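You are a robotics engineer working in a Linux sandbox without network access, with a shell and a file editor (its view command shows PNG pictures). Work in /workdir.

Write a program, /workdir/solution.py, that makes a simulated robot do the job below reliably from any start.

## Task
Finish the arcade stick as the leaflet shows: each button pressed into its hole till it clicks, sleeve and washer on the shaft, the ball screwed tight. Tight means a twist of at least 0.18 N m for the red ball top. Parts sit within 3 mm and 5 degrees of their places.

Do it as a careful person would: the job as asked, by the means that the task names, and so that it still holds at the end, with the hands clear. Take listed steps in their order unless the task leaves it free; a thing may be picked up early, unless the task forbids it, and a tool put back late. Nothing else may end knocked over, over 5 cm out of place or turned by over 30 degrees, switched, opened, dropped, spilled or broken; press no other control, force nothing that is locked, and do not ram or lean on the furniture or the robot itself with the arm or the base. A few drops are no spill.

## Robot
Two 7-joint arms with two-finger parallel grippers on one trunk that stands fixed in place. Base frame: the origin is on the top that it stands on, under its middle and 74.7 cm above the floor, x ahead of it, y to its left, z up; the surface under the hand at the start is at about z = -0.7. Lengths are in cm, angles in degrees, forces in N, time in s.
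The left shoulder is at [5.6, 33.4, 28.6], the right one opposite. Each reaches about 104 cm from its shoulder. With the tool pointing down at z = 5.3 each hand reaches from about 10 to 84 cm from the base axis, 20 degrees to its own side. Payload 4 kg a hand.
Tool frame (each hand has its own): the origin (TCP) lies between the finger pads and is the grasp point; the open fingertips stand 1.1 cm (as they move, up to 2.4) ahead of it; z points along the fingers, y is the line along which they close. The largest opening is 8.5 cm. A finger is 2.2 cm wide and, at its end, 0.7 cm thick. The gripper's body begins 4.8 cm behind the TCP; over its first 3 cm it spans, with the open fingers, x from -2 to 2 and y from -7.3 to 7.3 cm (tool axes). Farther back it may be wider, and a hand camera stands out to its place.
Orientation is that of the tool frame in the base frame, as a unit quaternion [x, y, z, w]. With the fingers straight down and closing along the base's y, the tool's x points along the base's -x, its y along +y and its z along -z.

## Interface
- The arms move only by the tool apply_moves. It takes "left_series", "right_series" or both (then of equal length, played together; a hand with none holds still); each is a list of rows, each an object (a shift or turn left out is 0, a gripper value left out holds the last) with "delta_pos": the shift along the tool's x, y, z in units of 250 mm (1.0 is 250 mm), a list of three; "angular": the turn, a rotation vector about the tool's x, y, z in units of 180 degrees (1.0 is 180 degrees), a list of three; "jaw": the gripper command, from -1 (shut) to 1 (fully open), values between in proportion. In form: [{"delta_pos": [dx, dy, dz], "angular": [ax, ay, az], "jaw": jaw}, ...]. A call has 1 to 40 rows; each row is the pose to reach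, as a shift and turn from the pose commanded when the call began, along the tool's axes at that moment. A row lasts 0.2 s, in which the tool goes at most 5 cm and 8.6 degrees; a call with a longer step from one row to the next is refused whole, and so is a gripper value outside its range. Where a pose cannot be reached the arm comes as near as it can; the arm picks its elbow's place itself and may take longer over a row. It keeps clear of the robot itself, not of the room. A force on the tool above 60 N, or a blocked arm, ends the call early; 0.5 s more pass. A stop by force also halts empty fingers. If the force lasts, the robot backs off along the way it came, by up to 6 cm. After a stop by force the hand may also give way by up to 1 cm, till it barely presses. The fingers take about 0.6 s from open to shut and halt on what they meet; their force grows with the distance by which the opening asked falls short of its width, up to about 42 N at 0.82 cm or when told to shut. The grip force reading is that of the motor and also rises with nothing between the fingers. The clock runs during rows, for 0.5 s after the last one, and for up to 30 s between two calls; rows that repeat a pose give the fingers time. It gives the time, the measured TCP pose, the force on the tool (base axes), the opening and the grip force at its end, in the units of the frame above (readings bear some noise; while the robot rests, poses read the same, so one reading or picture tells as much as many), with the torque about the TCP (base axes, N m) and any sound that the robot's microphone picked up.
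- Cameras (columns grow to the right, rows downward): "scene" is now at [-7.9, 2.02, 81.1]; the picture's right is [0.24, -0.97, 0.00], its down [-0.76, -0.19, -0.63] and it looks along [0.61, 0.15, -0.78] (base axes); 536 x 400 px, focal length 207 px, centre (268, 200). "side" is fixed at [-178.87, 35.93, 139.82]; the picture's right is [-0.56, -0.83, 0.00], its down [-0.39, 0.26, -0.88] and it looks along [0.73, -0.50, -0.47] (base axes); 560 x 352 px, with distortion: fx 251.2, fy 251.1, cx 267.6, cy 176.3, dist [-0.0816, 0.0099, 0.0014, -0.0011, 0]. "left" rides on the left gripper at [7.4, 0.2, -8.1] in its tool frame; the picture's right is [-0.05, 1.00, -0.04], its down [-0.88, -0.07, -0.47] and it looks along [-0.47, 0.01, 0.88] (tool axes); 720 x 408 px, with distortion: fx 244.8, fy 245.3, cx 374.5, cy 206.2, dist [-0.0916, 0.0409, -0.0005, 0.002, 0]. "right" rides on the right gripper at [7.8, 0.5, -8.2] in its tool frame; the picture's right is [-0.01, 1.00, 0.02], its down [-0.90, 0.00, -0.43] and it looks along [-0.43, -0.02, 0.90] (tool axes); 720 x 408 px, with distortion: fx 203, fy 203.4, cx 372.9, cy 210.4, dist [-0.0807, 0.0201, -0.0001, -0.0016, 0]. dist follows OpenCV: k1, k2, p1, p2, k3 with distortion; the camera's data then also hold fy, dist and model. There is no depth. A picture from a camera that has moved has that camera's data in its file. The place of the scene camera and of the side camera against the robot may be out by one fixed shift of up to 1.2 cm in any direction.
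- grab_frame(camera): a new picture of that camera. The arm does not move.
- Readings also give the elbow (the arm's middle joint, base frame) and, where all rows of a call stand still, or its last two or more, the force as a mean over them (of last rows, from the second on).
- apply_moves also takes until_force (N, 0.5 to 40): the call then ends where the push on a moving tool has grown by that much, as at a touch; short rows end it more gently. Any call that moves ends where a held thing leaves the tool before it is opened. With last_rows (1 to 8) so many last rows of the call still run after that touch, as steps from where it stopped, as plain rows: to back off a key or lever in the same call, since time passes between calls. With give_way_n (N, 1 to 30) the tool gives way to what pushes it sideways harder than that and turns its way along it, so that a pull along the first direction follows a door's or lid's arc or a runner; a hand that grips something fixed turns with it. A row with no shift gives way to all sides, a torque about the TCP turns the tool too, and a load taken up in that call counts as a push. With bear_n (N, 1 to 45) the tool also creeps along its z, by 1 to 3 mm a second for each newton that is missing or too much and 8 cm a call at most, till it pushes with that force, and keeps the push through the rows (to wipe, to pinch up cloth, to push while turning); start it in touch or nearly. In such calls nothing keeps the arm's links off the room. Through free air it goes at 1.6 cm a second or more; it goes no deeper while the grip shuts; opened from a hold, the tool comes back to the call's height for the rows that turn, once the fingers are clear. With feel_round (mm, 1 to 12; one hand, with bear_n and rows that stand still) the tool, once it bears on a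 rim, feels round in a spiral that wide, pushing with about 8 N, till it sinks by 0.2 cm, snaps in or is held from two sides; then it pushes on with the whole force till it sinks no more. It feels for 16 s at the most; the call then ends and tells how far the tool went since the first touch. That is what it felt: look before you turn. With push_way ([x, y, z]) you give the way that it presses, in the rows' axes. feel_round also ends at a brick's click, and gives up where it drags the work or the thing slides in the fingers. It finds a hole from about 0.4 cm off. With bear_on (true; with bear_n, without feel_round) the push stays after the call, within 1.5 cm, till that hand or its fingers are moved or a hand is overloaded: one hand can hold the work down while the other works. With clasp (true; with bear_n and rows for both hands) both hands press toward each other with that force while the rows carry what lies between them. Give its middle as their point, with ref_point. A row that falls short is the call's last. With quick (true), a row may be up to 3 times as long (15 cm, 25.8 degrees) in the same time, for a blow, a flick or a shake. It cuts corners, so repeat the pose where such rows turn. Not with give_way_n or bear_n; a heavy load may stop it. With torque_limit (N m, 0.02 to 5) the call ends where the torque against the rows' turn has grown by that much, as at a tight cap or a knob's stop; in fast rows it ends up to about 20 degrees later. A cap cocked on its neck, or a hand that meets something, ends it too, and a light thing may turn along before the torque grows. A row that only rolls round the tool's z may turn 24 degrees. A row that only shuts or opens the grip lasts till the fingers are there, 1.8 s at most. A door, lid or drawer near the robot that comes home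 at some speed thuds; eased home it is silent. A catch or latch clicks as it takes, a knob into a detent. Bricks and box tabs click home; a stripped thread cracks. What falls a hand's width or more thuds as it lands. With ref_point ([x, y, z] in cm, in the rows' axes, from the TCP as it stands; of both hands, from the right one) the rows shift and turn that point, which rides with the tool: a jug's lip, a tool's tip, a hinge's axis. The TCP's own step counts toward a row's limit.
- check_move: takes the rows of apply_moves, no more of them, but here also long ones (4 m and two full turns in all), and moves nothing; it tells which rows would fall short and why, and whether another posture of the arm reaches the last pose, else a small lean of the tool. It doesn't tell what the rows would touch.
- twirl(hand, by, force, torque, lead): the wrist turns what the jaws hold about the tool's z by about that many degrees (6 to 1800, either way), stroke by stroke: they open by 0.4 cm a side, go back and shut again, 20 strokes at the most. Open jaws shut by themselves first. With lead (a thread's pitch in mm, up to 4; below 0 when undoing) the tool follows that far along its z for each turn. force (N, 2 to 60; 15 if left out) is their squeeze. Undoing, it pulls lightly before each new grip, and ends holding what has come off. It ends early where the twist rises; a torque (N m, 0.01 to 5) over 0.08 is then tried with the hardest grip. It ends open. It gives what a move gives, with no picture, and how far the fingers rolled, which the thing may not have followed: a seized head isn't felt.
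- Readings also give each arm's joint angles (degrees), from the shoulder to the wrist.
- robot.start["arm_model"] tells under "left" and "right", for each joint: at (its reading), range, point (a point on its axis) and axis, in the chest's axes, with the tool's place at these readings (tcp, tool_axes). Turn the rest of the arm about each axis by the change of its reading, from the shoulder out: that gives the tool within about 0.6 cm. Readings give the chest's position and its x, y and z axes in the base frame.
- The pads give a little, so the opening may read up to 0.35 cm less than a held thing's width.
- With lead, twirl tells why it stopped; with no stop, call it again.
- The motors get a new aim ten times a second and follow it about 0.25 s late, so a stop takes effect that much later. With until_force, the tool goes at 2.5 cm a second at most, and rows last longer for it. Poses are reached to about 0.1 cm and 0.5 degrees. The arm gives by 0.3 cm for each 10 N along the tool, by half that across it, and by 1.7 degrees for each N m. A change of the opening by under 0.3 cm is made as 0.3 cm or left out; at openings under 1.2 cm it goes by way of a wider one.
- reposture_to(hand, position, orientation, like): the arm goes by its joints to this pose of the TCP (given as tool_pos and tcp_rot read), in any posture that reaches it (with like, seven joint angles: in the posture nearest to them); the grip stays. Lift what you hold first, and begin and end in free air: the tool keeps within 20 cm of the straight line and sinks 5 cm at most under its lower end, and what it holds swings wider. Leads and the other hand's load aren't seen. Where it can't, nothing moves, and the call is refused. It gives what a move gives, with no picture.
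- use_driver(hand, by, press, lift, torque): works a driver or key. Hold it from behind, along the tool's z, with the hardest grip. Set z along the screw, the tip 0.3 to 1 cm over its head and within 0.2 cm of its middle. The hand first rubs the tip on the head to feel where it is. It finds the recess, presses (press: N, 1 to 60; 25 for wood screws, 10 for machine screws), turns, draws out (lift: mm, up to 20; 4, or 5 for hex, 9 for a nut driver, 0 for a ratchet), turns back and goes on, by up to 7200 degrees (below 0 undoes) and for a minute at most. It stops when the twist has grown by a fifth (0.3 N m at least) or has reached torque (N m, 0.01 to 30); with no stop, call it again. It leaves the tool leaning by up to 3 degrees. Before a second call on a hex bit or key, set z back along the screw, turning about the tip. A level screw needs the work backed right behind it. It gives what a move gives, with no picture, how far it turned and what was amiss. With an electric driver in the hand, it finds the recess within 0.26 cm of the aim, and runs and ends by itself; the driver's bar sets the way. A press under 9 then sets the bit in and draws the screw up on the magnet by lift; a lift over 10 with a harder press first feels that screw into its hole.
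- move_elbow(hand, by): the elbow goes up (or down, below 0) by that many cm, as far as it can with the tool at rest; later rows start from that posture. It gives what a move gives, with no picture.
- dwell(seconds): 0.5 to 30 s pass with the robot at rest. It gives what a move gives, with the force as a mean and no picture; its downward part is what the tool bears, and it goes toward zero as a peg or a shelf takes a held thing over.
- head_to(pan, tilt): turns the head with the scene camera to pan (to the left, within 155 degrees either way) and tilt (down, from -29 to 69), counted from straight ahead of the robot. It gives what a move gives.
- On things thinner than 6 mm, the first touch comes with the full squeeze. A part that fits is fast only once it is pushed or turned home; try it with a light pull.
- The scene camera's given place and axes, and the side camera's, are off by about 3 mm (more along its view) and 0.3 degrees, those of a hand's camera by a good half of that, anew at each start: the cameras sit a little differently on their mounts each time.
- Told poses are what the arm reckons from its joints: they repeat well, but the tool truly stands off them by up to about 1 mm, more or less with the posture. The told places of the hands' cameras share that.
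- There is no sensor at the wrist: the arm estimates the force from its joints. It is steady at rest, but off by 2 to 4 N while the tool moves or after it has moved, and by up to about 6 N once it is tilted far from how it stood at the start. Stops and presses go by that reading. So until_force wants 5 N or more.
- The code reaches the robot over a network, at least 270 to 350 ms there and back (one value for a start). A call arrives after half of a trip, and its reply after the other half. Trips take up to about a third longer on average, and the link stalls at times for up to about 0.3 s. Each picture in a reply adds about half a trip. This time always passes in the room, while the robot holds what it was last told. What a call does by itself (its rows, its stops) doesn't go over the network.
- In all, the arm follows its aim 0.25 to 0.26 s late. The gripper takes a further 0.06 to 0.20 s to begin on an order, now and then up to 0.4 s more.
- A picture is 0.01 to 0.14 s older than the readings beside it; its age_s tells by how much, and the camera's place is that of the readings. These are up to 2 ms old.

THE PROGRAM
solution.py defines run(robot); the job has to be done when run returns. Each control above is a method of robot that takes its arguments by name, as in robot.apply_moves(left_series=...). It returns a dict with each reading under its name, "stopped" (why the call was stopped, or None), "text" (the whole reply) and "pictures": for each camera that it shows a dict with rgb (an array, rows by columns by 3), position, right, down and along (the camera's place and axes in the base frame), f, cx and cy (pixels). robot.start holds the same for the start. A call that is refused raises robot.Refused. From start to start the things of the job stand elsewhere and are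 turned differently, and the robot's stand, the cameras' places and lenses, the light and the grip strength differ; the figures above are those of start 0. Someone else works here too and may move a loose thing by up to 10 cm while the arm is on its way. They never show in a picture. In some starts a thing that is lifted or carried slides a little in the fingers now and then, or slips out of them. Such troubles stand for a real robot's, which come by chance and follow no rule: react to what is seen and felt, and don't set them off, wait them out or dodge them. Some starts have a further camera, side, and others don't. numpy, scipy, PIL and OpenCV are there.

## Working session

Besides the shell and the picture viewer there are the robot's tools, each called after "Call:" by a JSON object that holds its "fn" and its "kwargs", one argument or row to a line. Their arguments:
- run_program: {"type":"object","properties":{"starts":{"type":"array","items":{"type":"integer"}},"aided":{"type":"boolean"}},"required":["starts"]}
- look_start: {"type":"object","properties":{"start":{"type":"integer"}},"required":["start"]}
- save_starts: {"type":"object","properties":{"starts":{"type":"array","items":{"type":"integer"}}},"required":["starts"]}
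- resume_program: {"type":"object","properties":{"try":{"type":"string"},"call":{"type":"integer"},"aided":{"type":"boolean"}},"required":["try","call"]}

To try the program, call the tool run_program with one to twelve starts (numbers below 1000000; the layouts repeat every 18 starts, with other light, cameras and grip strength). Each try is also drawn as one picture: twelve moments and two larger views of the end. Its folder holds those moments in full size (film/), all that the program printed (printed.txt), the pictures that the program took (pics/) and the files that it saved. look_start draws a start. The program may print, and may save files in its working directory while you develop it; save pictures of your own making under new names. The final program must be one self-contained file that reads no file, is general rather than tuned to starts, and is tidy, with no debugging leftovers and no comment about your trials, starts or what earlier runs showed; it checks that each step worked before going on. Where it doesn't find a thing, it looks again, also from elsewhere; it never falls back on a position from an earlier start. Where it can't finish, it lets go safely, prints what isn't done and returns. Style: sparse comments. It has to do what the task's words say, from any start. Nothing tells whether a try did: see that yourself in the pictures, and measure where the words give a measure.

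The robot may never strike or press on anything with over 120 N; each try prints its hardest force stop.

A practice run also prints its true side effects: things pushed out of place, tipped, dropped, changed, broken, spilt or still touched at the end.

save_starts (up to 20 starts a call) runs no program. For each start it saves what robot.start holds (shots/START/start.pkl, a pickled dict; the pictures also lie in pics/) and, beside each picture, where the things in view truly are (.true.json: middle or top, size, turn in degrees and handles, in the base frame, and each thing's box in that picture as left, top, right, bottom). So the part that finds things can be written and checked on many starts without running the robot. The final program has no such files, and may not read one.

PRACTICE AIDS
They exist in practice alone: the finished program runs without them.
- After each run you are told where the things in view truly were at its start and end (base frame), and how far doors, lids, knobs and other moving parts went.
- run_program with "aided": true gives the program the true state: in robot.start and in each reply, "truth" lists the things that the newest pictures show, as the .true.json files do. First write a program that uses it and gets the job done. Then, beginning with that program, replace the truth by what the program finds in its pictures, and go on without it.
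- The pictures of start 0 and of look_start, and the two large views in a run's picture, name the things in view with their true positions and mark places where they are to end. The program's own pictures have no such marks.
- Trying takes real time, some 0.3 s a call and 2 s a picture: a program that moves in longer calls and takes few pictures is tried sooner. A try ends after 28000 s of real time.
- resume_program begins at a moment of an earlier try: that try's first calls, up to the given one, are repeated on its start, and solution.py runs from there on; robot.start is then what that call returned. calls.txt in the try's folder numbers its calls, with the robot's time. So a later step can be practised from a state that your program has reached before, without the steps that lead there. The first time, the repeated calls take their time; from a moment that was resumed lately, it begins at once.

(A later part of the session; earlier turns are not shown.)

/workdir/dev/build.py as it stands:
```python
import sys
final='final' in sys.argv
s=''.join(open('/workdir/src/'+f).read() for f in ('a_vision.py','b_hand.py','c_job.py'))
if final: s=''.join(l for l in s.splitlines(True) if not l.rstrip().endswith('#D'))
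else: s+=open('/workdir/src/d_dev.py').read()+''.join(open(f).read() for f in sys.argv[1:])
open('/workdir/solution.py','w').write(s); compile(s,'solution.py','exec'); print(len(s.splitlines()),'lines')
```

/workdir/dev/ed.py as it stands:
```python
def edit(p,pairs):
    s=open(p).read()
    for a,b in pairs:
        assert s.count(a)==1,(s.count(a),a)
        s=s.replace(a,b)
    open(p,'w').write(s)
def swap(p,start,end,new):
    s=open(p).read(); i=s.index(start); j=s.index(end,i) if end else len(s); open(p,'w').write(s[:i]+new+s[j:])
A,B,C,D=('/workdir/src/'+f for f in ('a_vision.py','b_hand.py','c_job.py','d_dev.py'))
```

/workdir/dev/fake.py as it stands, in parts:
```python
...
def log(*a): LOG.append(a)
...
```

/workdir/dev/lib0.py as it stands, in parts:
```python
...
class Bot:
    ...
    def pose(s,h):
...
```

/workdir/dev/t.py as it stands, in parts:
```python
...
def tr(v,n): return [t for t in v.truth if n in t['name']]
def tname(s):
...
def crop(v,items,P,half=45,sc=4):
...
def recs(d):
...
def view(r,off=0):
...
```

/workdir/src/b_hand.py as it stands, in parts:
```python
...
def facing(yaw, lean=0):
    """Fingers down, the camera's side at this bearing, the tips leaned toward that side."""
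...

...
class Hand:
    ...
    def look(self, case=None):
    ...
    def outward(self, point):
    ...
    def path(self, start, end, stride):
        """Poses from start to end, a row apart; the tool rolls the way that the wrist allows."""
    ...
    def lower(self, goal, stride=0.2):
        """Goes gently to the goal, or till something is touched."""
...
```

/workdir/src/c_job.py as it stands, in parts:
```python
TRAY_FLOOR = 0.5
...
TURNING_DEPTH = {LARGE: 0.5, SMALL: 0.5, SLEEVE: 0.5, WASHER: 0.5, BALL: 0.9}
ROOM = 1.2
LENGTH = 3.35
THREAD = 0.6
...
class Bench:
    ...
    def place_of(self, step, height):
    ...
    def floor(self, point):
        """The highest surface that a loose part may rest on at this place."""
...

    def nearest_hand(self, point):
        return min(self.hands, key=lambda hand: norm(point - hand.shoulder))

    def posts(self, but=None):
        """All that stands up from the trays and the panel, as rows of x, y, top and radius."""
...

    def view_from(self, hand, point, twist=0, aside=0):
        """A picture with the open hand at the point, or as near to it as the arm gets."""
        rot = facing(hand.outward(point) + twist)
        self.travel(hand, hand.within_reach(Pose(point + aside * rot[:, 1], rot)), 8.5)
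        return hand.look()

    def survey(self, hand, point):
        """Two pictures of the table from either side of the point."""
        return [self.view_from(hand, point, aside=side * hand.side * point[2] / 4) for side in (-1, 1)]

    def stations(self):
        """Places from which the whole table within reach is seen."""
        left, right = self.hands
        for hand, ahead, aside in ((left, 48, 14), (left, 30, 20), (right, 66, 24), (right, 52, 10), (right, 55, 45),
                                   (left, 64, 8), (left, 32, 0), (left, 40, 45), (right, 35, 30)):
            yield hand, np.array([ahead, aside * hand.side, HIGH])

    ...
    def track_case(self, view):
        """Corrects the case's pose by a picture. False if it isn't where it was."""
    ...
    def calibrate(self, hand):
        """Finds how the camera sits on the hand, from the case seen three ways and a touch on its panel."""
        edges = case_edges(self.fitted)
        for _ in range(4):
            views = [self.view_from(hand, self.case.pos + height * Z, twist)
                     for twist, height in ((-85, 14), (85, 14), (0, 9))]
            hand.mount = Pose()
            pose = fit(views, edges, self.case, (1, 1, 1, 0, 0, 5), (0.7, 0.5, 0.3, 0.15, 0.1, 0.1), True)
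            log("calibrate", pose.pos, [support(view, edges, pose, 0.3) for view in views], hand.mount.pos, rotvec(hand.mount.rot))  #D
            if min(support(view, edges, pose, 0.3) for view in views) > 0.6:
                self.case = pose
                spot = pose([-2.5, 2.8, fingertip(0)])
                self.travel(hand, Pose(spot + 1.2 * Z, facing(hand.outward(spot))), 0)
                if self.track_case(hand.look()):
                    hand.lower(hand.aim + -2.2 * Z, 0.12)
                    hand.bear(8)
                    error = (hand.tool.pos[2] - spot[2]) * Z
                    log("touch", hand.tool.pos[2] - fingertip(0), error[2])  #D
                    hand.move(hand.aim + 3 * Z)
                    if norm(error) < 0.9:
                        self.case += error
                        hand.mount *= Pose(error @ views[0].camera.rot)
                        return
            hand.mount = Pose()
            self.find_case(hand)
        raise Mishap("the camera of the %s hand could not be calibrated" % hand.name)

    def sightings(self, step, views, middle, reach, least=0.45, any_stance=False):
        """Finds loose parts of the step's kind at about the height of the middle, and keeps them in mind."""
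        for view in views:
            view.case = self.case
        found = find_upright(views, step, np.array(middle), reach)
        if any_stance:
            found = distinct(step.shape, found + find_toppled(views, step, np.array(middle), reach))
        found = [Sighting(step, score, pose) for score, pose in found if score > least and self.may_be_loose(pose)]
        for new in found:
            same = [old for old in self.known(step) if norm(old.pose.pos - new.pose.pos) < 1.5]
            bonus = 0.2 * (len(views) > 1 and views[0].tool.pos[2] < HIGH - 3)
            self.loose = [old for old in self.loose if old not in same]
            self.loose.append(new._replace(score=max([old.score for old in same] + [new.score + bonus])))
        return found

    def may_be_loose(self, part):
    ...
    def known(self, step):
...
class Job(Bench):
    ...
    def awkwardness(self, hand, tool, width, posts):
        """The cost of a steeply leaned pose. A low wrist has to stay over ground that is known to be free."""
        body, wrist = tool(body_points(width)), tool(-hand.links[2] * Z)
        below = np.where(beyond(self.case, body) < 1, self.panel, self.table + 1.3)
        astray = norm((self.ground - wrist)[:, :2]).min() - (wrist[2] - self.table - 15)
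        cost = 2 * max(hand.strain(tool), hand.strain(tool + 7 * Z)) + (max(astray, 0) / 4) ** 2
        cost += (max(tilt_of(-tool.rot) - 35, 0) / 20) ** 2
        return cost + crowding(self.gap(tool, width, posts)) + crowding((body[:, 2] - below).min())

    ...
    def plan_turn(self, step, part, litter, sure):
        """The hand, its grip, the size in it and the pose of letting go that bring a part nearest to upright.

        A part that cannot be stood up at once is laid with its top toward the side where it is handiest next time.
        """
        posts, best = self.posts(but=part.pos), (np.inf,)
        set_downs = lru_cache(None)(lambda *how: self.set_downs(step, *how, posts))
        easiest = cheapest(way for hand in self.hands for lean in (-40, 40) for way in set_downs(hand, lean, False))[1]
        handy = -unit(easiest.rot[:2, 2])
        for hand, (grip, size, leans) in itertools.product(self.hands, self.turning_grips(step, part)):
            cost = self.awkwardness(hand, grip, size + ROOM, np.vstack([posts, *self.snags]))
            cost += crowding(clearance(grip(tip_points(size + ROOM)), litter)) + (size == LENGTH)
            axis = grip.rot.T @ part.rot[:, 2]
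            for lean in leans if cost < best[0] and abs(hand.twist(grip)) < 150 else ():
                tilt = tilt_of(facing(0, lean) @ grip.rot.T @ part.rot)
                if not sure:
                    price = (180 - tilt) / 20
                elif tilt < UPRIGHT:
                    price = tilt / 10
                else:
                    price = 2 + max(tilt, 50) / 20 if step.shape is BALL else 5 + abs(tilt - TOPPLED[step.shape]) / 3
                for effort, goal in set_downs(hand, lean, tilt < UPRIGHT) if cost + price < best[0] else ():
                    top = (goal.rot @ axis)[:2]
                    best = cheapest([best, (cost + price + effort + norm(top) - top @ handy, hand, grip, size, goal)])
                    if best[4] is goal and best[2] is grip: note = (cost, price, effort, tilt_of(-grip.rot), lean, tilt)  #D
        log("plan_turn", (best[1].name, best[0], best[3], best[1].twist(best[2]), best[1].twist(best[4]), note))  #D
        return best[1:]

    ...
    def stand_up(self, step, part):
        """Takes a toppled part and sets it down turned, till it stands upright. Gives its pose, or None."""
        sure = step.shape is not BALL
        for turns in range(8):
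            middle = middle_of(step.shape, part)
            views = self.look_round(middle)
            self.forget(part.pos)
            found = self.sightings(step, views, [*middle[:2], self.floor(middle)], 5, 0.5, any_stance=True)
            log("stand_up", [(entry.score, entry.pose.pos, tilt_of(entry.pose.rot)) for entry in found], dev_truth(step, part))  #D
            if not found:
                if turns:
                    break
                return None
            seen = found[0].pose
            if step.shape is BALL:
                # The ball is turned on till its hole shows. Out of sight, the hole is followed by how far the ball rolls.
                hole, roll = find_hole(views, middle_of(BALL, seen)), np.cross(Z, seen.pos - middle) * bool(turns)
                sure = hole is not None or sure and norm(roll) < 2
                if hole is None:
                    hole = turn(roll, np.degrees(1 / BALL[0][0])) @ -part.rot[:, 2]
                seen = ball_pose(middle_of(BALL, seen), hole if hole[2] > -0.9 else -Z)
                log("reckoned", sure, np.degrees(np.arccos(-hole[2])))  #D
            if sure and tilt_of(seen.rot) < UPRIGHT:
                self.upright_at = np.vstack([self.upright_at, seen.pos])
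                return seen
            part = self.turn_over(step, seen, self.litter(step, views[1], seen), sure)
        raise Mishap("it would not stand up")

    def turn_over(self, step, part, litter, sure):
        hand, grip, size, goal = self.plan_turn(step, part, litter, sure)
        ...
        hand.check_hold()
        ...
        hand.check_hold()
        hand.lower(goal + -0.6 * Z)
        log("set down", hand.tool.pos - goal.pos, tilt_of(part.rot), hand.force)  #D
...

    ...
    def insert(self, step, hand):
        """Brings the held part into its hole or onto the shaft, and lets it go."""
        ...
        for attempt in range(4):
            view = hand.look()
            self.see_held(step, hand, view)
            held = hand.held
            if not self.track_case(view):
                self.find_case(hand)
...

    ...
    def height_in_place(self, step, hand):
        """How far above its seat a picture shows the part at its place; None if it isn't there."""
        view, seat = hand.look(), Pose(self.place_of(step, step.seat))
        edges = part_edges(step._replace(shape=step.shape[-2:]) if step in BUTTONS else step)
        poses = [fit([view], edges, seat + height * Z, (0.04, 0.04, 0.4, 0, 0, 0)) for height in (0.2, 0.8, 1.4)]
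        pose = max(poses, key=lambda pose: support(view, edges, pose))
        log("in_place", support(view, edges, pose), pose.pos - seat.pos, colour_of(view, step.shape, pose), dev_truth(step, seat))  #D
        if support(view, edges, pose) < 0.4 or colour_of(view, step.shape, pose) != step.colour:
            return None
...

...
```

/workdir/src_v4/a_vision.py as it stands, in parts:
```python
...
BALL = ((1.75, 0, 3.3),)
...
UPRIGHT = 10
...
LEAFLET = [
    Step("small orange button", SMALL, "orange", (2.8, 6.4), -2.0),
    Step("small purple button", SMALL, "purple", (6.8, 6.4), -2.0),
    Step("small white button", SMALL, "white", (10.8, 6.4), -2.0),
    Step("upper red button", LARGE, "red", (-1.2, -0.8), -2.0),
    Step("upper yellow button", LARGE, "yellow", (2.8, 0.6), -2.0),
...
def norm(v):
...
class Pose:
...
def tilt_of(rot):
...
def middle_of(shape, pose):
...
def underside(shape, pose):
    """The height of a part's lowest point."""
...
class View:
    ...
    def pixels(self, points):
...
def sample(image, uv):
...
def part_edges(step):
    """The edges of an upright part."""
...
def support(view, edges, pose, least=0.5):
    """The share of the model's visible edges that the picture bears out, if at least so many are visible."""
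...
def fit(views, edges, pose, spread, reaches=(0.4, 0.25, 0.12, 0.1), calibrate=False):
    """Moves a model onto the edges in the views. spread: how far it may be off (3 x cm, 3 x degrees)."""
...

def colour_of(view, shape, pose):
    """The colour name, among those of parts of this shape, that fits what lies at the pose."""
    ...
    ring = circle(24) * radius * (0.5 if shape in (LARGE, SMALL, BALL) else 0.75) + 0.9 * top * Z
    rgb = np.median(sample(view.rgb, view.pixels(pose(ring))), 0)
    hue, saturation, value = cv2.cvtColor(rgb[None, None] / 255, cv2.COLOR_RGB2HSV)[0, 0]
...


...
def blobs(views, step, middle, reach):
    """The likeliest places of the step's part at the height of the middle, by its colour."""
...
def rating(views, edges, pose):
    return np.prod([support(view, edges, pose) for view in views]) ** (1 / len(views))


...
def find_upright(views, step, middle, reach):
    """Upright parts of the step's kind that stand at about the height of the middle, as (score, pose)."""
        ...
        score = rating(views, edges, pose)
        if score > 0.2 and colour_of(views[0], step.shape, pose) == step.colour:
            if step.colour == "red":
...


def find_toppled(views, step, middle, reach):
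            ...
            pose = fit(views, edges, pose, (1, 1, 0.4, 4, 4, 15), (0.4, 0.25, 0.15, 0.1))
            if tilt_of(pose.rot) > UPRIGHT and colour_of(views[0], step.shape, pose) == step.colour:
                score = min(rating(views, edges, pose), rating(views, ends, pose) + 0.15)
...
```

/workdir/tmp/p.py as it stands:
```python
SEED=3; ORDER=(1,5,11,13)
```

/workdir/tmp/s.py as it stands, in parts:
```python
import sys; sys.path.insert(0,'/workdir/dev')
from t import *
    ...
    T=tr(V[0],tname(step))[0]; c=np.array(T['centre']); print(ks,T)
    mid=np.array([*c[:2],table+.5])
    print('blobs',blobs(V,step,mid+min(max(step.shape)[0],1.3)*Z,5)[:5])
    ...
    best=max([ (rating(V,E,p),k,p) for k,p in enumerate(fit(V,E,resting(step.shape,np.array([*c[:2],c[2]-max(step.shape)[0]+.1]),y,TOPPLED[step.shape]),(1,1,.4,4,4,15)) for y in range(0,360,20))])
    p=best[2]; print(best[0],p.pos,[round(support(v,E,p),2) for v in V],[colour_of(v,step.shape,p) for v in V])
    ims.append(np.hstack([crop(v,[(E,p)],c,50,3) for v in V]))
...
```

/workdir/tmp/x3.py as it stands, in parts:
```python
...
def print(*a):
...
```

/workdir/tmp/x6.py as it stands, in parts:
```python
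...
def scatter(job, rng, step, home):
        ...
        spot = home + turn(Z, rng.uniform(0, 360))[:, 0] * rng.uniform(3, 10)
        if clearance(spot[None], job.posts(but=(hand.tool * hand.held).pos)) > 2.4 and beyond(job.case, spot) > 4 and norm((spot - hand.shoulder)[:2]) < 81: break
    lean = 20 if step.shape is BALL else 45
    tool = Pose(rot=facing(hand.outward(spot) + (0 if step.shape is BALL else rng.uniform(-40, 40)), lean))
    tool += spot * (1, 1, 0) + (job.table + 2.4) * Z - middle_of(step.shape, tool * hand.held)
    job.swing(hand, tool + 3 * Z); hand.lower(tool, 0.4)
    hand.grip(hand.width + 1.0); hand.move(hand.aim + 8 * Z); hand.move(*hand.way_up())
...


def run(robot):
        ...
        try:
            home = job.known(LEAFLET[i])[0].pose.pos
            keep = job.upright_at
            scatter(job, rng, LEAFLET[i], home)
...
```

```bash
cd /workdir && cat > tmp/e.py <<'E'
import sys; sys.path.insert(0,'/workdir/dev')
from ed import *
edit(A,[('''    return np.prod([support(view, edges, pose) for view in views]) ** (1 / len(views))
''','''    """The mean support; of more than two views, one may be blocked."""
    scores = sorted(support(view, edges, pose) for view in views)[len(views) > 2:]
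    return np.prod(scores) ** (1 / len(scores))
'''),
('def colour_of(view, shape, pose):','def colour_of(views, shape, pose):'),
('rgb = np.median(sample(view.rgb, view.pixels(pose(ring))), 0)','rgb = np.median([sample(view.rgb, view.pixels(pose(ring))) for view in views], (0, 1))'),
('if score > 0.2 and colour_of(views[0],','if score > 0.2 and colour_of(views,'),
('UPRIGHT and colour_of(views[0],','UPRIGHT and colour_of(views,'),
])
edit(C,[('''if score > least and self.may_be_loose(pose)]''','''
                 if score > least + np.clip(self.astray(pose.pos) / 40 - 0.25, 0, 0.2) and self.may_be_loose(pose)]'''),
('in found \n','in found\n'),
('''    def nearest_hand(self''','''    def astray(self, point):
        """The level distance from the places where the things of the job have been seen."""
        return norm((self.ground - point)[:, :2]).min() if len(self.ground) else 0

    def nearest_hand(self'''),
('''        astray = norm((self.ground - wrist)[:, :2]).min() - (wrist[2] - self.table - 15)
''','''        astray = self.astray(wrist) - (wrist[2] - self.table - 15)
'''),
('5, 0.5, any_stance=True)\n            log("stand_up"','5, 0.4, any_stance=True)\n            log("stand_up"'),
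('''                elif tilt < UPRIGHT:
''','''                elif tilt < (BALL_RIGHTS_ITSELF if step.shape is BALL else UPRIGHT):
'''),
('ROOM = 1.2\n','BALL_RIGHTS_ITSELF = 20\nROOM = 1.2\n'),
('hand.lower(goal + -0.6 * Z)','hand.lower(goal + -0.6 * Z, 0.1)'),
('''        view, seat = hand.look(), Pose(self.place_of(step, step.seat))
''','''        view = hand.look()
        self.track_case(view)
        seat = Pose(self.place_of(step, step.seat))
'''),
('pose.pos - seat.pos, colour_of(view,','pose.pos - seat.pos, colour_of([view],'),
('< 0.4 or colour_of(view,','< 0.4 or colour_of([view],'),
('''        self.track_case(hand.look())
        return hand
''','''        return hand
'''),
])
E
python3 tmp/e.py; sed -i 's/colour_of(v,/colour_of([v],/' tmp/s.py; python3 tmp/s.py; cat dev/fake.py | head -40
```

```text
[89, 92, 95, 99] {'name': 'small purple button', 'centre': [73.1, -12.7, 1.0], 'size': [2.8, 2.8, 3.3], 'yaw': -26.0, 'tilt': 82, 'foot_top_z': [-1.1, 3.2]}
blobs [[ 73.6  -12.45   1.  ]
 [ 70.1  -17.45   1.  ]
 [ 76.35 -15.7    1.  ]]
[(np.float64(0.59), array([ 74.02, -11.34,   0.83]), 83)]
0.5882888697440466 [ 74.02 -11.34   0.83] [np.float64(0.55), np.float64(0.4), np.float64(0.75), np.float64(0.5)] ['other', 'purple', 'purple', 'purple']
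[152, 155, 158, 162] {'name': 'shaft sleeve', 'centre': [67.9, -36.0, 0.4], 'size': [1.3, 1.3, 3.4], 'yaw': 130.0, 'tilt': 90, 'foot_top_z': [-0.3, 1.2]}
blobs [[ 68.9  -35.75   0.92]
 [ 67.15 -37.     0.92]
 [ 64.65 -32.5    0.92]
 [ 65.9  -31.     0.92]
 [ 72.9  -38.75   0.92]]
[(np.float64(0.47), array([ 66.69, -37.28,   0.74]), 97), (np.float64(0.26), array([ 70.22, -41.31,   0.97]), 90), (np.float64(0.24), array([ 72.42, -35.89,   0.84]), 90), (np.float64(0.23), array([ 65.73, -42.84,   1.14]), 92), (np.float64(0.21), array([ 74.02, -37.25,   1.04]), 89)]
0.6498836028340053 [ 69.12 -34.87   0.36] [np.float64(0.68), np.float64(0.27), np.float64(0.67), np.float64(0.6)] ['black', 'black', 'black', 'black']
import sys,pickle,glob,json,types,numpy as np
src=''.join(open('/workdir/src/'+f).read() for f in ('a_vision.py','b_hand.py','c_job.py'))
exec(src); LOG=[]
def log(*a): LOG.append(a)
np.set_printoptions(precision=2,suppress=True,linewidth=200)
def fake(s,done=()):
    r=types.SimpleNamespace(start=pickle.load(open('/workdir/shots/%d/start.pkl'%s,'rb')),Refused=KeyError); job=Job(r); T={}
    for f in glob.glob('/workdir/shots/%d/**/*.true.json'%s,recursive=True):
        J=json.load(open(f))
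        for t in (J if isinstance(J,list) else J['things']): T[(t['name'],tuple(t.get('centre',())))]=t
    T=list(T.values()); c=[t for t in T if 'case' in t['name']][0]
    job.case=Pose(np.add(c['centre'],.1*Z),turn(Z,c['yaw'])); job.done=list(done); job.T=T
    for t in T:
        for st in LEAFLET:
            if t['name']==({SLEEVE:'shaft sleeve',WASHER:'dust washer',BALL:'red ball top'}.get(st.shape) or ('large ' if st.shape is LARGE else 'small ')+st.colour+' button'):
                job.loose.append(Sighting(st,1,Pose(t['centre']-{SLEEVE:1.7,WASHER:.15}.get(st.shape,1.65)*Z))); break
    job.ground=np.vstack([[e.pose.pos for e in job.loose],[job.place_of(s,0) for s in LEAFLET]])
    job.all=job.loose; job.loose=[e for e in job.loose if kind(e.step) in map(kind,job.pending)]
    return job
```

```bash
cd /workdir && sed -i 's/table+.5\]/table+.25]/' tmp/s.py; python3 tmp/s.py | grep -v "^ \|blobs"
```

```text
[89, 92, 95, 99] {'name': 'small purple button', 'centre': [73.1, -12.7, 1.0], 'size': [2.8, 2.8, 3.3], 'yaw': -26.0, 'tilt': 82, 'foot_top_z': [-1.1, 3.2]}
[(np.float64(0.59), array([ 74.02, -11.34,   0.83]), 83)]
0.5882888697440466 [ 74.02 -11.34   0.83] [np.float64(0.55), np.float64(0.4), np.float64(0.75), np.float64(0.5)] ['other', 'purple', 'purple', 'purple']
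[152, 155, 158, 162] {'name': 'shaft sleeve', 'centre': [67.9, -36.0, 0.4], 'size': [1.3, 1.3, 3.4], 'yaw': 130.0, 'tilt': 90, 'foot_top_z': [-0.3, 1.2]}
[(np.float64(0.46), array([ 66.77, -37.34,   0.48]), 93), (np.float64(0.24), array([ 72.1 , -35.82,   0.84]), 91), (np.float64(0.23), array([ 66.58, -38.44,   0.82]), 88), (np.float64(0.22), array([ 72.7 , -36.86,   0.54]), 90)]
0.6498836028340053 [ 69.12 -34.87   0.36] [np.float64(0.68), np.float64(0.27), np.float64(0.67), np.float64(0.6)] ['black', 'black', 'black', 'black']
```

```bash
cd /workdir && cat > tmp/e.py <<'E'
import sys; sys.path.insert(0,'/workdir/dev')
from ed import *
edit(C,[('''            found = self.sightings(step, views, [*middle[:2], self.floor(middle)], 5, 0.4, any_stance=True)
''','''            floor = np.clip(underside(step.shape, part), self.floor(middle) - TRAY_FLOOR / 2, self.floor(middle))
            found = self.sightings(step, views, [*middle[:2], floor], 5, 0.4, any_stance=True)
''')])
edit('/workdir/tmp/x6.py',[('''    lean = 20 if step.shape is BALL else 45
    tool = Pose(rot=facing(hand.outward(spot) + (0 if step.shape is BALL else rng.uniform(-40, 40)), lean))
    tool += spot * (1, 1, 0) + (job.table + 2.4) * Z - middle_of(step.shape, tool * hand.held)
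''','''    lean = 20 if step.shape is BALL else 42
    tools = [Pose(rot=facing(hand.outward(spot) + t, s * lean)) for t in range(-120, 121, 15) for s in (-1, 1)]
    tools = [tool + (spot * (1, 1, 0) + (job.table + 2.4) * Z - middle_of(step.shape, tool * hand.held)) for tool in tools]
    tool = min(tools, key=lambda tool: job.awkwardness(hand, tool, 4.0, job.posts()) + rng.uniform(0, 0.5))
'''),('''            home = job.known(LEAFLET[i])[0].pose.pos
''','''            home = (job.known(LEAFLET[i]) or job.known(LEAFLET[12]))[0].pose.pos
'''),('< 81: break','< 81 and norm((spot - hand.shoulder)[:2]) > 22: break')])
E
python3 tmp/e.py; grep stock runs/027_start11/log.txt | cut -c1-1200;  grep -h stock runs/02[47]*/log.txt | grep -o "sleeve [0-9.]*" | tr '\n' ' '; grep -h stock runs/02[47]*/log.txt | grep -o "washer [0-9.]*" | tr '\n' ' '; grep -A1 "== sleeve" runs/024*/log.txt | grep cand
```

```text
52 133s stock [[small orange button 0.66 [28.18 20.00 0.23]] [lower red button 1.03 [25.78 11.78 0.26]] [lower red button 1.02 [16.11 9.60 0.30]] [lower yellow button 1.01 [27.83 19.99 0.31]] [lower yellow button 0.88 [31.14 32.88 -0.28]] [lower green button 0.96 [21.15 5.46 0.34]] [lower green button 0.85 [23.83 22.82 0.25]] [upper blue button 0.92 [40.15 26.38 -0.24]] [lower white button 0.98 [18.45 18.28 0.36]] [small orange button 0.99 [70.73 -7.40 0.29]] [small purple button 0.97 [64.96 -14.03 0.28]] [small white button 0.93 [59.29 -15.71 0.35]] [lower red button 0.66 [74.28 -12.91 -0.06]] [washer 1.10 [68.11 -19.39 1.00]] [ball top 1.11 [74.26 -12.91 0.40]]]
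sleeve 0.92 sleeve 0.95 sleeve 0.84 sleeve 0.92 sleeve 0.90 sleeve 1.02 sleeve 0.94 sleeve 0.94 sleeve 0.95 sleeve 0.99 sleeve 0.90 sleeve 0.98 sleeve 0.92 sleeve 0.90 sleeve 0.94 washer 0.88 washer 1.10 washer 1.14 washer 1.10 washer 1.10 washer 1.15 washer 1.13 washer 1.14 washer 1.13 washer 1.10 washer 1.09 washer 0.87 washer 1.12 washer 1.12 washer 1.11 washer 1.09 runs/024_start54/log.txt-314 584s candidates [[0.92 [67.52 -29.29 -0.34]]]
runs/024_start55/log.txt-316 594s candidates [[0.95 [70.43 -34.62 0.19]]]
runs/024_start56/log.txt-319 589s candidates [[0.86 [64.15 -41.03 -0.04]]]
runs/024_start57/log.txt-314 613s candidates [[0.92 [57.18 -32.50 -0.48]]]
runs/024_start59/log.txt-316 601s candidates [[0.91 [70.34 -33.02 0.05]]]
runs/024_start60/log.txt-316 597s candidates [[1.02 [67.97 -37.21 0.09]]]
runs/024_start61/log.txt-323 620s candidates [[0.94 [66.64 -31.87 -0.47]]]
runs/024_start62/log.txt-322 596s candidates [[0.94 [71.65 -26.58 -0.42]]]
```

```bash
cd /workdir && cat > tmp/s.py <<'E'
import sys; sys.path.insert(0,'/workdir/dev')
from t import *
ims=[]
for d,n,si,table in (('027_start11',52,11,-.2),):
    R=recs('/workdir/runs/'+d); ks=[k for k in R if k<=n][-2:]; V=[view(R[k]) for k in ks]; step=LEAFLET[si]
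    T=tr(V[0],tname(step))[0]; c=np.array(T['centre']); print(ks,T)
    mid=np.array([*V[-1].tool.pos[:2],table+.5])
    B=blobs(V,step,mid+.75*3.4*Z,30); print(len(B),norm((B-c)[:,:2]).round(1))
    F=find_upright(V,step,mid,30); print([(round(s,2),p.pos,round(tilt_of(p.rot))) for s,p in F])
    E=part_edges(step); p=fit(V,E,Pose(c-1.7*Z),(1,1,.4,0,0,0))
    print(p.pos,[round(support(v,E,p),2) for v in V],[colour_of([v],step.shape,p) for v in V])
    ims.append(np.hstack([crop(v,[(E,p)],c,60,4) for v in V]))
cv2.imwrite('/workdir/tmp/a.png',np.vstack(ims)[:,:,::-1])
E
python3 tmp/s.py
```

```text
[50, 52] {'name': 'shaft sleeve', 'centre': [59.6, -24.5, 2.0], 'size': [1.3, 1.3, 3.4], 'yaw': -121.0, 'tilt': 0, 'foot_top_z': [0.3, 3.7]}
48 [15.2 42.8 19.4 29.2 29.1 24.2 21.8 17.8 23.9 33.1 35.1 22.  20.6 38.6 17.6 27.6  9.9 10.9 23.4 26.5 18.6 19.2 26.9 14.7 14.  39.9 11.9 21.4  6.9 18.1 13.4 15.8 10.5
 21.8 18.9 20.4 12.  21.2  9.8  8.1 20.5 20.7 14.9 19.5 21.  18.3 18.  20.6]
[(np.float64(0.36), array([ 46.03, -16.74,   0.13]), 0), (np.float64(0.31), array([49.04,  7.46,  0.32]), 0), (np.float64(0.28), array([42.54, 13.42,  0.37]), 0), (np.float64(0.27), array([45.63, 10.08,  0.41]), 0), (np.float64(0.25), array([47.41,  8.88,  0.25]), 0), (np.float64(0.25), array([ 76.68, -12.02,   0.42]), 0), (np.float64(0.24), array([ 84.67, -37.92,   0.05]), 0), (np.float64(0.23), array([ 79.32, -14.72,  -0.03]), 0), (np.float64(0.23), array([ 48.5 , -23.48,   0.17]), 0), (np.float64(0.23), array([ 68.04, -18.2 ,   0.14]), 0), (np.float64(0.22), array([ 73.17, -10.56,   0.43]), 0), (np.float64(0.22), array([53.43,  2.61,  0.26]), 0), (np.float64(0.21), array([71.71, -4.56,  0.34]), 0)]
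[ 59.67 -24.45   0.34] [np.float64(0.59), np.float64(0.12)] ['black', 'black']
```

View /workdir/tmp/a.png

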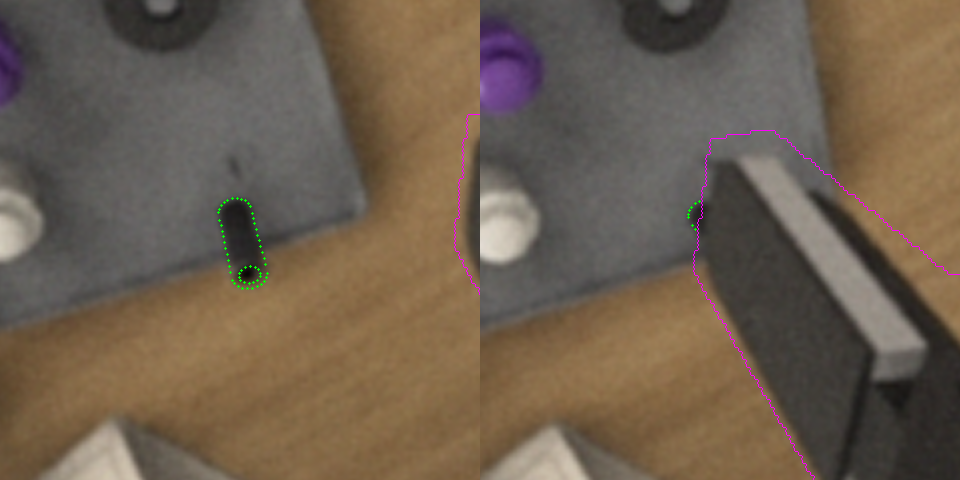

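```bash
cd /workdir && cat > tmp/e.py <<'E'
import sys; sys.path.insert(0,'/workdir/dev')
from ed import *
edit(C,[('def view_from(self, hand, point, twist=0, aside=0):','def view_from(self, hand, point, twist=0, offset=(0, 0, 0)):'),
('Pose(point + aside * rot[:, 1], rot)','Pose(point + rot @ offset, rot)'),
('''        """Two pictures of the table from either side of the point."""
        return [self.view_from(hand, point, aside=side * hand.side * point[2] / 4) for side in (-1, 1)]''',
'''        """Two pictures of the table from either side of the point, and from short of it, where the fingers hide less."""
        return [self.view_from(hand, point, offset=(-3, side * hand.side * point[2] / 4, 0)) for side in (-1, 1)]'''),
('''((left, 48, 14), (left, 30, 20), (right, 66, 24), (right, 52, 10), (right, 55, 45),
                                   (left, 64, 8), (left, 32, 0), (left, 40, 45), (right, 35, 30))''',
'''((left, 51, 13), (left, 33, 19), (right, 68, 24), (right, 55, 9), (right, 58, 45),
                                   (left, 66, 8), (left, 34, -2), (left, 43, 46), (right, 38, 30))''')])
E
python3 tmp/e.py; echo 'SEED=4; ORDER=(1,5,11,13)' > tmp/p.py; python3 dev/build.py tmp/x6.py tmp/p.py
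```

```text
1731 lines
```

Call:
{"fn": "run_program", "kwargs": {
  "starts": [1,2,4,7,9,11,13,16],
  "aided": true
}}

```text
start 1: the program ran to its end; ended at 1274 s after 591 calls; force stops 0; side effects: none; picture: runs/028_start1/film.png
truly, at the start (base frame, cm): arcade stick case middle [50.6, -8.2, 4.3], turned 133.0 degrees; shaft sleeve middle [70.6, -34.6, 2.1], turned -138.0 degrees; dust washer middle [76.2, -26.3, 1.4], turned -53.0 degrees; large red button middle [36.1, 14.6, 2.1], turned 167.0 degrees; large yellow button middle [27.5, 15.5, 2.1], turned -151.0 degrees; large green button middle [31.8, 11.5, 2.1], turned -113.0 degrees; large blue button middle [48.1, 23.2, 1.6], turned -124.0 degrees; large white button middle [30.7, 3.8, 2.1], turned 120.0 degrees; large red button middle [25.6, 8.6, 2.1], turned 61.0 degrees; large yellow button middle [48.5, 15.6, 1.6], turned -69.0 degrees; large green button middle [34.3, 19.2, 2.1], turned -142.0 degrees; small orange button middle [77.0, -14.6, 2.1], turned 139.0 degrees; small purple button middle [67.4, -26.6, 2.1], turned 130.0 degrees; small white button middle [72.0, -22.5, 2.1], turned -75.0 degrees; red ball top middle [79.1, -19.9, 2.1], turned -60.0 degrees; button tray middle [33.4, 14.4, 0.5], turned 136.0 degrees
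truly, at the end (base frame, cm): arcade stick case middle [50.5, -8.3, 4.3], turned 132.0 degrees; shaft sleeve middle [58.0, -13.9, 6.1], turned -135.0 degrees; dust washer middle [76.2, -26.3, 1.4], turned -52.0 degrees; large red button middle [36.1, 14.6, 2.1], turned 167.0 degrees; large yellow button middle [27.5, 15.5, 2.1], turned -151.0 degrees; large green button middle [45.5, -3.6, 4.1], turned -156.0 degrees; large blue button middle [48.1, 23.2, 1.6], turned -124.0 degrees; large white button middle [30.7, 3.8, 2.1], turned 120.0 degrees; large red button middle [25.6, 8.6, 2.1], turned 61.0 degrees; large yellow button middle [48.5, 15.6, 1.6], turned -69.0 degrees; large green button middle [34.3, 19.2, 2.1], turned -142.0 degrees; small orange button middle [77.0, -14.6, 2.1], turned 139.0 degrees; small purple button middle [41.2, -7.5, 4.1], turned -173.0 degrees; small white button middle [72.0, -22.5, 2.1], turned -75.0 degrees; red ball top middle [58.0, -13.9, 10.0], turned 147.0 degrees; arcade stick leaflet middle [30.6, -26.6, 13.2], turned 128.0 degrees
done 4 sim 1274 real 1147 cpu 52 MB 226

start 2: the program ran to its end; ended at 1506 s after 710 calls; force stops 0; side effects: as ball on the floor; picture: runs/028_start2/film.png
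truly, at the start (base frame, cm): arcade stick case middle [56.9, -10.5, 4.0], turned 132.0 degrees; shaft sleeve middle [64.2, -41.0, 1.8], turned 44.0 degrees; dust washer middle [72.1, -37.1, 1.0], turned 88.0 degrees; large red button middle [31.6, 11.1, 1.7], turned 113.0 degrees; large yellow button middle [30.2, 2.6, 1.7], turned 93.0 degrees; large green button middle [26.1, 5.6, 1.7], turned -89.0 degrees; large blue button middle [42.4, 20.2, 1.7], turned -12.0 degrees; large white button middle [41.7, 7.9, 1.7], turned 61.0 degrees; large red button middle [35.5, 4.9, 1.7], turned 98.0 degrees; large yellow button middle [35.3, 16.4, 1.7], turned -136.0 degrees; large green button middle [45.3, 11.3, 1.7], turned -83.0 degrees; small orange button middle [74.7, -28.1, 1.7], turned -155.0 degrees; small purple button middle [67.4, -32.8, 1.7], turned -106.0 degrees; small white button middle [63.7, -34.2, 1.7], turned 40.0 degrees; red ball top middle [77.1, -33.6, 1.7], turned 139.0 degrees; button tray middle [35.8, 9.7, 0.1], turned 123.0 degrees
truly, at the end (base frame, cm): arcade stick case middle [56.9, -10.5, 4.0], turned 132.0 degrees; shaft sleeve middle [64.4, -16.2, 5.8], turned -62.0 degrees; dust washer middle [72.1, -37.1, 1.0], turned 88.0 degrees; large red button middle [31.7, 10.9, 1.7], turned 112.0 degrees; large yellow button middle [30.2, 2.6, 1.7], turned 93.0 degrees; large green button middle [29.2, 16.8, 1.4], turned 43.0 degrees; large blue button middle [42.4, 20.2, 1.7], turned -12.0 degrees; large white button middle [41.7, 7.9, 1.7], turned 61.0 degrees; large red button middle [35.5, 4.9, 1.7], turned 98.0 degrees; large yellow button middle [35.3, 16.4, 1.7], turned -136.0 degrees; large green button middle [51.9, -5.9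, 3.8], turned -128.0 degrees; small orange button middle [74.7, -28.1, 1.7], turned -155.0 degrees; small purple button middle [47.6, -9.7, 3.8], turned -151.0 degrees; small white button middle [63.7, -34.2, 1.7], turned 40.0 degrees; red ball top middle [111.7, 5.4, -72.7], turned -117.0 degrees; arcade stick leaflet middle [28.4, -28.5, 12.8], turned 129.0 degrees
The ball top: it is nowhere to be seen.
The ball top: it is nowhere to be seen.
The ball top: it is nowhere to be seen.
The ball top: it is nowhere to be seen.
The ball top: it is nowhere to be seen.
FAILED the ball top could not be fitted
done 3 sim 1506 real 1298 cpu 53 MB 229

start 4: the program ran to its end; ended at 1050 s after 499 calls; force stops 0; side effects: none; picture: runs/028_start4/film.png
truly, at the start (base frame, cm): arcade stick case middle [54.5, -7.9, 4.1], turned -123.0 degrees; shaft sleeve middle [70.7, -31.6, 1.9], turned 163.0 degrees; dust washer middle [74.1, -24.3, 1.1], turned -57.0 degrees; large red button middle [31.2, -4.4, 1.8], turned -77.0 degrees; large yellow button middle [27.6, 8.8, 1.8], turned 146.0 degrees; large green button middle [34.2, 13.2, 1.8], turned -101.0 degrees; large blue button middle [25.2, 3.1, 1.8], turned 166.0 degrees; large white button middle [37.9, 8.6, 1.8], turned 66.0 degrees; large red button middle [33.6, 2.1, 1.8], turned 156.0 degrees; large yellow button middle [48.6, 17.7, 1.3], turned 173.0 degrees; large green button middle [37.8, 18.0, 1.8], turned 119.0 degrees; small orange button middle [73.0, -14.4, 1.8], turned 33.0 degrees; small purple button middle [67.3, -17.9, 1.8], turned 80.0 degrees; small white button middle [65.4, -24.3, 1.8], turned -69.0 degrees; red ball top middle [76.2, -17.5, 1.8], turned 2.0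 degrees; arcade stick leaflet middle [33.8, -30.9, 12.9], turned 147.0 degrees
truly, at the end (base frame, cm): arcade stick case middle [54.5, -7.9, 4.1], turned -123.0 degrees; shaft sleeve middle [58.0, 0.8, 5.9], turned 23.0 degrees; dust washer middle [74.1, -24.3, 1.1], turned -57.0 degrees; large red button middle [31.2, -4.4, 1.8], turned -77.0 degrees; large yellow button middle [27.6, 8.8, 1.8], turned 146.0 degrees; large green button middle [28.2, 19.2, 1.3], turned -70.0 degrees; large blue button middle [25.2, 3.1, 1.8], turned 166.0 degrees; large white button middle [37.9, 8.6, 1.8], turned 66.0 degrees; large red button middle [33.6, 2.1, 1.8], turned 156.0 degrees; large yellow button middle [48.6, 17.7, 1.3], turned 173.0 degrees; large green button middle [51.3, -13.9, 3.9], turned 113.0 degrees; small orange button middle [73.0, -14.4, 1.8], turned 33.0 degrees; small purple button middle [56.2, -17.1, 3.9], turned 111.0 degrees; small white button middle [65.4, -24.3, 1.8], turned -69.0 degrees; red ball top middle [58.0, 0.8, 9.8], turned 105.0 degrees; arcade stick leaflet middle [33.8, -30.9, 12.9], turned 147.0 degrees
done 4 sim 1050 real 1038 cpu 48 MB 224

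start 7: the program ran to its end; ended at 962 s after 464 calls; force stops 0; side effects: none; picture: runs/028_start7/film.png
truly, at the start (base frame, cm): arcade stick case middle [45.6, -5.4, 3.5], turned 139.0 degrees; shaft sleeve middle [66.6, -31.8, 1.3], turned 111.0 degrees; dust washer middle [71.9, -24.6, 0.6], turned 119.0 degrees; large red button middle [24.6, 17.9, 1.3], turned -132.0 degrees; large yellow button middle [33.1, 10.1, 1.3], turned 6.0 degrees; large green button middle [32.1, 20.7, 1.3], turned -119.0 degrees; large blue button middle [27.4, 6.0, 1.3], turned -152.0 degrees; large white button middle [21.5, 12.3, 1.3], turned -80.0 degrees; large red button middle [37.9, 21.2, 1.3], turned 166.0 degrees; large yellow button middle [36.3, 16.4, 1.3], turned 173.0 degrees; large green button middle [34.9, 25.4, 1.3], turned 95.0 degrees; small orange button middle [59.4, -25.9, 1.3], turned 82.0 degrees; small purple button middle [70.5, -13.7, 1.3], turned -120.0 degrees; small white button middle [66.7, -21.7, 1.3], turned 47.0 degrees; red ball top middle [75.5, -16.5, 1.3], turned 57.0 degrees; arcade stick leaflet middle [27.9, -24.3, 12.4], turned 133.0 degrees
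truly, at the end (base frame, cm): arcade stick case middle [45.5, -5.5, 3.5], turned 139.0 degrees; shaft sleeve middle [53.7, -10.2, 5.3], turned 42.0 degrees; dust washer middle [71.9, -24.6, 0.6], turned 119.0 degrees; large red button middle [24.6, 17.9, 1.3], turned -132.0 degrees; large yellow button middle [33.1, 10.1, 1.3], turned 6.0 degrees; large green button middle [28.7, 26.3, 1.2], turned -18.0 degrees; large blue button middle [27.4, 6.0, 1.3], turned -152.0 degrees; large white button middle [21.5, 12.3, 1.3], turned -80.0 degrees; large red button middle [37.9, 21.2, 1.3], turned 166.0 degrees; large yellow button middle [36.3, 16.4, 1.3], turned 173.0 degrees; large green button middle [40.0, -1.5, 3.3], turned 77.0 degrees; small orange button middle [59.4, -25.9, 1.3], turned 82.0 degrees; small purple button middle [36.2, -5.8, 3.3], turned -58.0 degrees; small white button middle [66.7, -21.6, 1.3], turned 47.0 degrees; red ball top middle [53.6, -10.2, 9.3], turned 108.0 degrees
The sleeve: the fingers did not close on it.
done 4 sim 962 real 946 cpu 49 MB 225

start 9: the program ran to its end; ended at 1365 s after 581 calls; force stops 0; side effects: none; picture: runs/028_start9/film.png
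truly, at the start (base frame, cm): arcade stick case middle [48.6, 9.4, 3.6], turned 141.0 degrees; shaft sleeve middle [59.5, -24.2, 1.4], turned -99.0 degrees; dust washer middle [67.2, -18.2, 0.6], turned 152.0 degrees; large red button middle [19.4, 22.4, 1.3], turned -10.0 degrees; large yellow button middle [12.6, 19.0, 1.3], turned -77.0 degrees; large green button middle [33.3, 24.4, 1.3], turned 24.0 degrees; large blue button middle [26.8, 33.5, 1.3], turned -145.0 degrees; large white button middle [24.6, 27.1, 1.3], turned 41.0 degrees; large red button middle [17.2, 13.8, 1.3], turned 139.0 degrees; large yellow button middle [27.8, 19.7, 1.3], turned 166.0 degrees; large green button middle [24.1, 17.0, 1.3], turned -79.0 degrees; small orange button middle [55.0, -15.7, 1.3], turned -28.0 degrees; small purple button middle [70.2, -10.5, 1.3], turned 27.0 degrees; small white button middle [62.4, -13.9, 1.3], turned 49.0 degrees; red ball top middle [73.8, -16.3, 1.3], turned 31.0 degrees; arcade stick leaflet middle [22.9, -19.3, 12.4], turned 134.0 degrees
truly, at the end (base frame, cm): arcade stick case middle [48.6, 9.4, 3.6], turned 141.0 degrees; shaft sleeve middle [56.9, 5.0, 5.4], turned 166.0 degrees; dust washer middle [66.8, -18.2, 0.6], turned 157.0 degrees; large red button middle [19.4, 22.4, 1.3], turned -10.0 degrees; large yellow button middle [12.6, 19.0, 1.3], turned -77.0 degrees; large green button middle [43.0, 13.2, 3.3], turned -58.0 degrees; large blue button middle [26.8, 33.5, 1.3], turned -145.0 degrees; large white button middle [24.6, 27.1, 1.3], turned 41.0 degrees; large red button middle [17.2, 13.8, 1.3], turned 139.0 degrees; large yellow button middle [27.8, 19.7, 1.3], turned 166.0 degrees; large green button middle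 [41.1, 0.6, 0.8], turned -159.0 degrees; small orange button middle [54.5, -16.6, 1.3], turned -23.0 degrees; small purple button middle [39.3, 8.6, 3.3], turned -82.0 degrees; small white button middle [61.8, -14.3, 1.3], turned 53.0 degrees; red ball top middle [56.9, 5.0, 9.3], turned -26.0 degrees
The sleeve: the fingers did not close on it.
done 4 sim 1365 real 1219 cpu 68 MB 228

start 11: the program ran to its end; ended at 1678 s after 747 calls; force stops 0; side effects: none; picture: runs/028_start11/film.png
truly, at the start (base frame, cm): arcade stick case middle [42.5, -0.2, 4.2], turned 133.0 degrees; shaft sleeve middle [59.6, -24.5, 2.0], turned -121.0 degrees; dust washer middle [68.0, -19.4, 1.3], turned -46.0 degrees; large red button middle [16.1, 9.6, 2.0], turned 121.0 degrees; large yellow button middle [27.8, 20.0, 2.0], turned 39.0 degrees; large green button middle [23.8, 22.8, 2.0], turned -65.0 degrees; large blue button middle [40.1, 26.3, 1.5], turned -30.0 degrees; large white button middle [18.4, 18.3, 2.0], turned -39.0 degrees; large red button middle [25.7, 11.8, 2.0], turned -34.0 degrees; large yellow button middle [31.1, 32.8, 1.5], turned 176.0 degrees; large green button middle [21.1, 5.4, 2.0], turned 81.0 degrees; small orange button middle [70.7, -7.5, 2.0], turned 19.0 degrees; small purple button middle [65.0, -14.1, 2.0], turned -60.0 degrees; small white button middle [59.2, -15.8, 2.0], turned -114.0 degrees; red ball top middle [74.2, -13.0, 2.0], turned 58.0 degrees; arcade stick leaflet middle [24.4, -21.5, 13.1], turned 153.0 degrees
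truly, at the end (base frame, cm): arcade stick case middle [42.5, -0.2, 4.2], turned 133.0 degrees; shaft sleeve middle [71.0, -20.9, 1.3], turned 12.0 degrees; dust washer middle [68.3, -19.2, 1.3], turned -44.0 degrees; large red button middle [-2.9, -18.6, 1.5], turned -8.0 degrees; large yellow button middle [12.0, 13.2, 1.9], turned 26.0 degrees; large green button middle [20.7, 19.3, 1.9], turned 15.0 degrees; large blue button middle [40.1, 26.3, 1.5], turned -30.0 degrees; large white button middle [17.5, 18.4, 2.0], turned -41.0 degrees; large red button middle [22.1, 12.1, 2.0], turned 101.0 degrees; large yellow button middle [31.1, 32.8, 1.5], turned 176.0 degrees; large green button middle [37.4, 4.4, 4.0], turned 151.0 degrees; small orange button middle [70.8, -7.3, 2.0], turned 19.0 degrees; small purple button middle [33.2, 0.4, 4.0], turned 41.0 degrees; small white button middle [59.8, -15.3, 2.0], turned -114.0 degrees; red ball top middle [50.1, -5.7, 9.9], turned -30.0 degrees
The sleeve: the fingers met something beside it.
The sleeve: the fingers met something beside it.
The sleeve: the fingers met something beside it.
The sleeve: the fingers met something beside it.
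The sleeve: the fingers met something beside it.
FAILED the sleeve could not be fitted
done 3 sim 1678 real 1437 cpu 81 MB 224

start 13: the program ran to its end; ended at 1136 s after 540 calls; force stops 0; side effects: none; picture: runs/028_start13/film.png
truly, at the start (base frame, cm): arcade stick case middle [46.9, -8.2, 4.0], turned -41.0 degrees; shaft sleeve middle [65.5, -33.7, 1.8], turned -4.0 degrees; dust washer middle [68.8, -30.2, 1.1], turned -51.0 degrees; large red button middle [28.5, 9.6, 1.8], turned -74.0 degrees; large yellow button middle [31.0, 14.0, 1.8], turned 45.0 degrees; large green button middle [19.8, 11.5, 1.8], turned 28.0 degrees; large blue button middle [39.3, 17.1, 1.8], turned -179.0 degrees; large white button middle [24.9, 15.0, 1.8], turned 173.0 degrees; large red button middle [34.7, 22.2, 1.8], turned 18.0 degrees; large yellow button middle [27.1, 20.2, 1.8], turned -65.0 degrees; large green button middle [23.3, 5.5, 1.8], turned -166.0 degrees; small orange button middle [58.4, -32.1, 1.8], turned 53.0 degrees; small purple button middle [61.9, -26.1, 1.8], turned 90.0 degrees; small white button middle [66.9, -21.0, 1.8], turned -138.0 degrees; red ball top middle [72.4, -26.7, 1.8], turned -70.0 degrees; button tray middle [28.3, 15.0, 0.2], turned 128.0 degrees
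truly, at the end (base frame, cm): arcade stick case middle [46.9, -8.2, 4.0], turned -41.0 degrees; shaft sleeve middle [38.8, -3.4, 5.8], turned -101.0 degrees; dust washer middle [68.8, -30.2, 1.1], turned -51.0 degrees; large red button middle [28.5, 9.6, 1.8], turned -74.0 degrees; large yellow button middle [31.0, 14.0, 1.8], turned 45.0 degrees; large green button middle [52.4, -12.3, 3.8], turned -23.0 degrees; large blue button middle [39.3, 17.1, 1.8], turned -179.0 degrees; large white button middle [24.9, 15.0, 1.8], turned 173.0 degrees; large red button middle [34.7, 22.2, 1.8], turned 18.0 degrees; large yellow button middle [27.1, 20.2, 1.8], turned -65.0 degrees; large green button middle [19.0, 6.8, 1.7], turned 104.0 degrees; small orange button middle [58.4, -32.1, 1.8], turned 53.0 degrees; small purple button middle [56.2, -7.9, 3.8], turned -96.0 degrees; small white button middle [67.1, -21.2, 1.8], turned -143.0 degrees; red ball top middle [38.8, -3.5, 9.7], turned 174.0 degrees; teal t-shirt middle [72.6, -59.1, 4.0], its own corners (two of the hem, then the upper outer ends) [[79.0, -52.3, 0.0], [73.0, -61.2, -0.2], [69.3, -43.6, 0.4], [81.7, -59.0, -0.3]], the middle of its top edge [62.3, -64.1, 0.1], 12% lying open
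The sleeve: the fingers met something beside it.
The sleeve: the fingers met something beside it.
done 4 sim 1135 real 1128 cpu 54 MB 225

start 16: the program ran to its end; ended at 1321 s after 586 calls; force stops 0; side effects: none; picture: runs/028_start16/film.png
truly, at the start (base frame, cm): arcade stick case middle [43.0, -0.9, 4.2], turned 53.0 degrees; shaft sleeve middle [63.3, -27.8, 2.0], turned 122.0 degrees; dust washer middle [66.4, -22.7, 1.2], turned -47.0 degrees; large red button middle [15.7, 20.3, 1.9], turned 121.0 degrees; large yellow button middle [25.0, 30.6, 1.9], turned -80.0 degrees; large green button middle [13.5, 14.3, 1.9], turned 118.0 degrees; large blue button middle [28.7, 20.3, 1.9], turned 157.0 degrees; large white button middle [20.2, 21.5, 1.9], turned -4.0 degrees; large red button middle [19.7, 10.2, 1.9], turned 10.0 degrees; large yellow button middle [40.1, 20.1, 1.4], turned 6.0 degrees; large green button middle [25.1, 13.5, 1.9], turned 97.0 degrees; small orange button middle [65.9, -12.3, 1.9], turned 133.0 degrees; small purple button middle [53.2, -24.2, 1.9], turned -7.0 degrees; small white button middle [60.4, -16.8, 1.9], turned 146.0 degrees; red ball top middle [72.0, -19.3, 1.9], turned 167.0 degrees; arcade stick leaflet middle [23.5, -24.8, 13.0], turned 141.0 degrees
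truly, at the end (base frame, cm): arcade stick case middle [42.9, -0.9, 4.2], turned 53.0 degrees; shaft sleeve middle [38.9, -9.4, 6.0], turned -43.0 degrees; dust washer middle [66.4, -22.7, 1.2], turned -47.0 degrees; large red button middle [15.7, 20.3, 1.9], turned 121.0 degrees; large yellow button middle [25.0, 30.6, 1.9], turned -80.0 degrees; large green button middle [13.5, 14.3, 1.9], turned 118.0 degrees; large blue button middle [28.7, 20.3, 1.9], turned 157.0 degrees; large white button middle [20.2, 21.5, 1.9], turned -4.0 degrees; large red button middle [19.7, 10.2, 1.9], turned 10.0 degrees; large yellow button middle [40.1, 20.1, 1.4], turned 6.0 degrees; large green button middle [46.5, 4.9, 3.9], turned 166.0 degrees; small orange button middle [66.0, -12.2, 1.9], turned 133.0 degrees; small purple button middle [41.9, 8.3, 3.9], turned 17.0 degrees; small white button middle [63.0, -18.4, 1.9], turned 144.0 degrees; red ball top middle [38.9, -9.4, 9.9], turned 43.0 degrees
done 4 sim 1321 real 1188 cpu 53 MB 226
```

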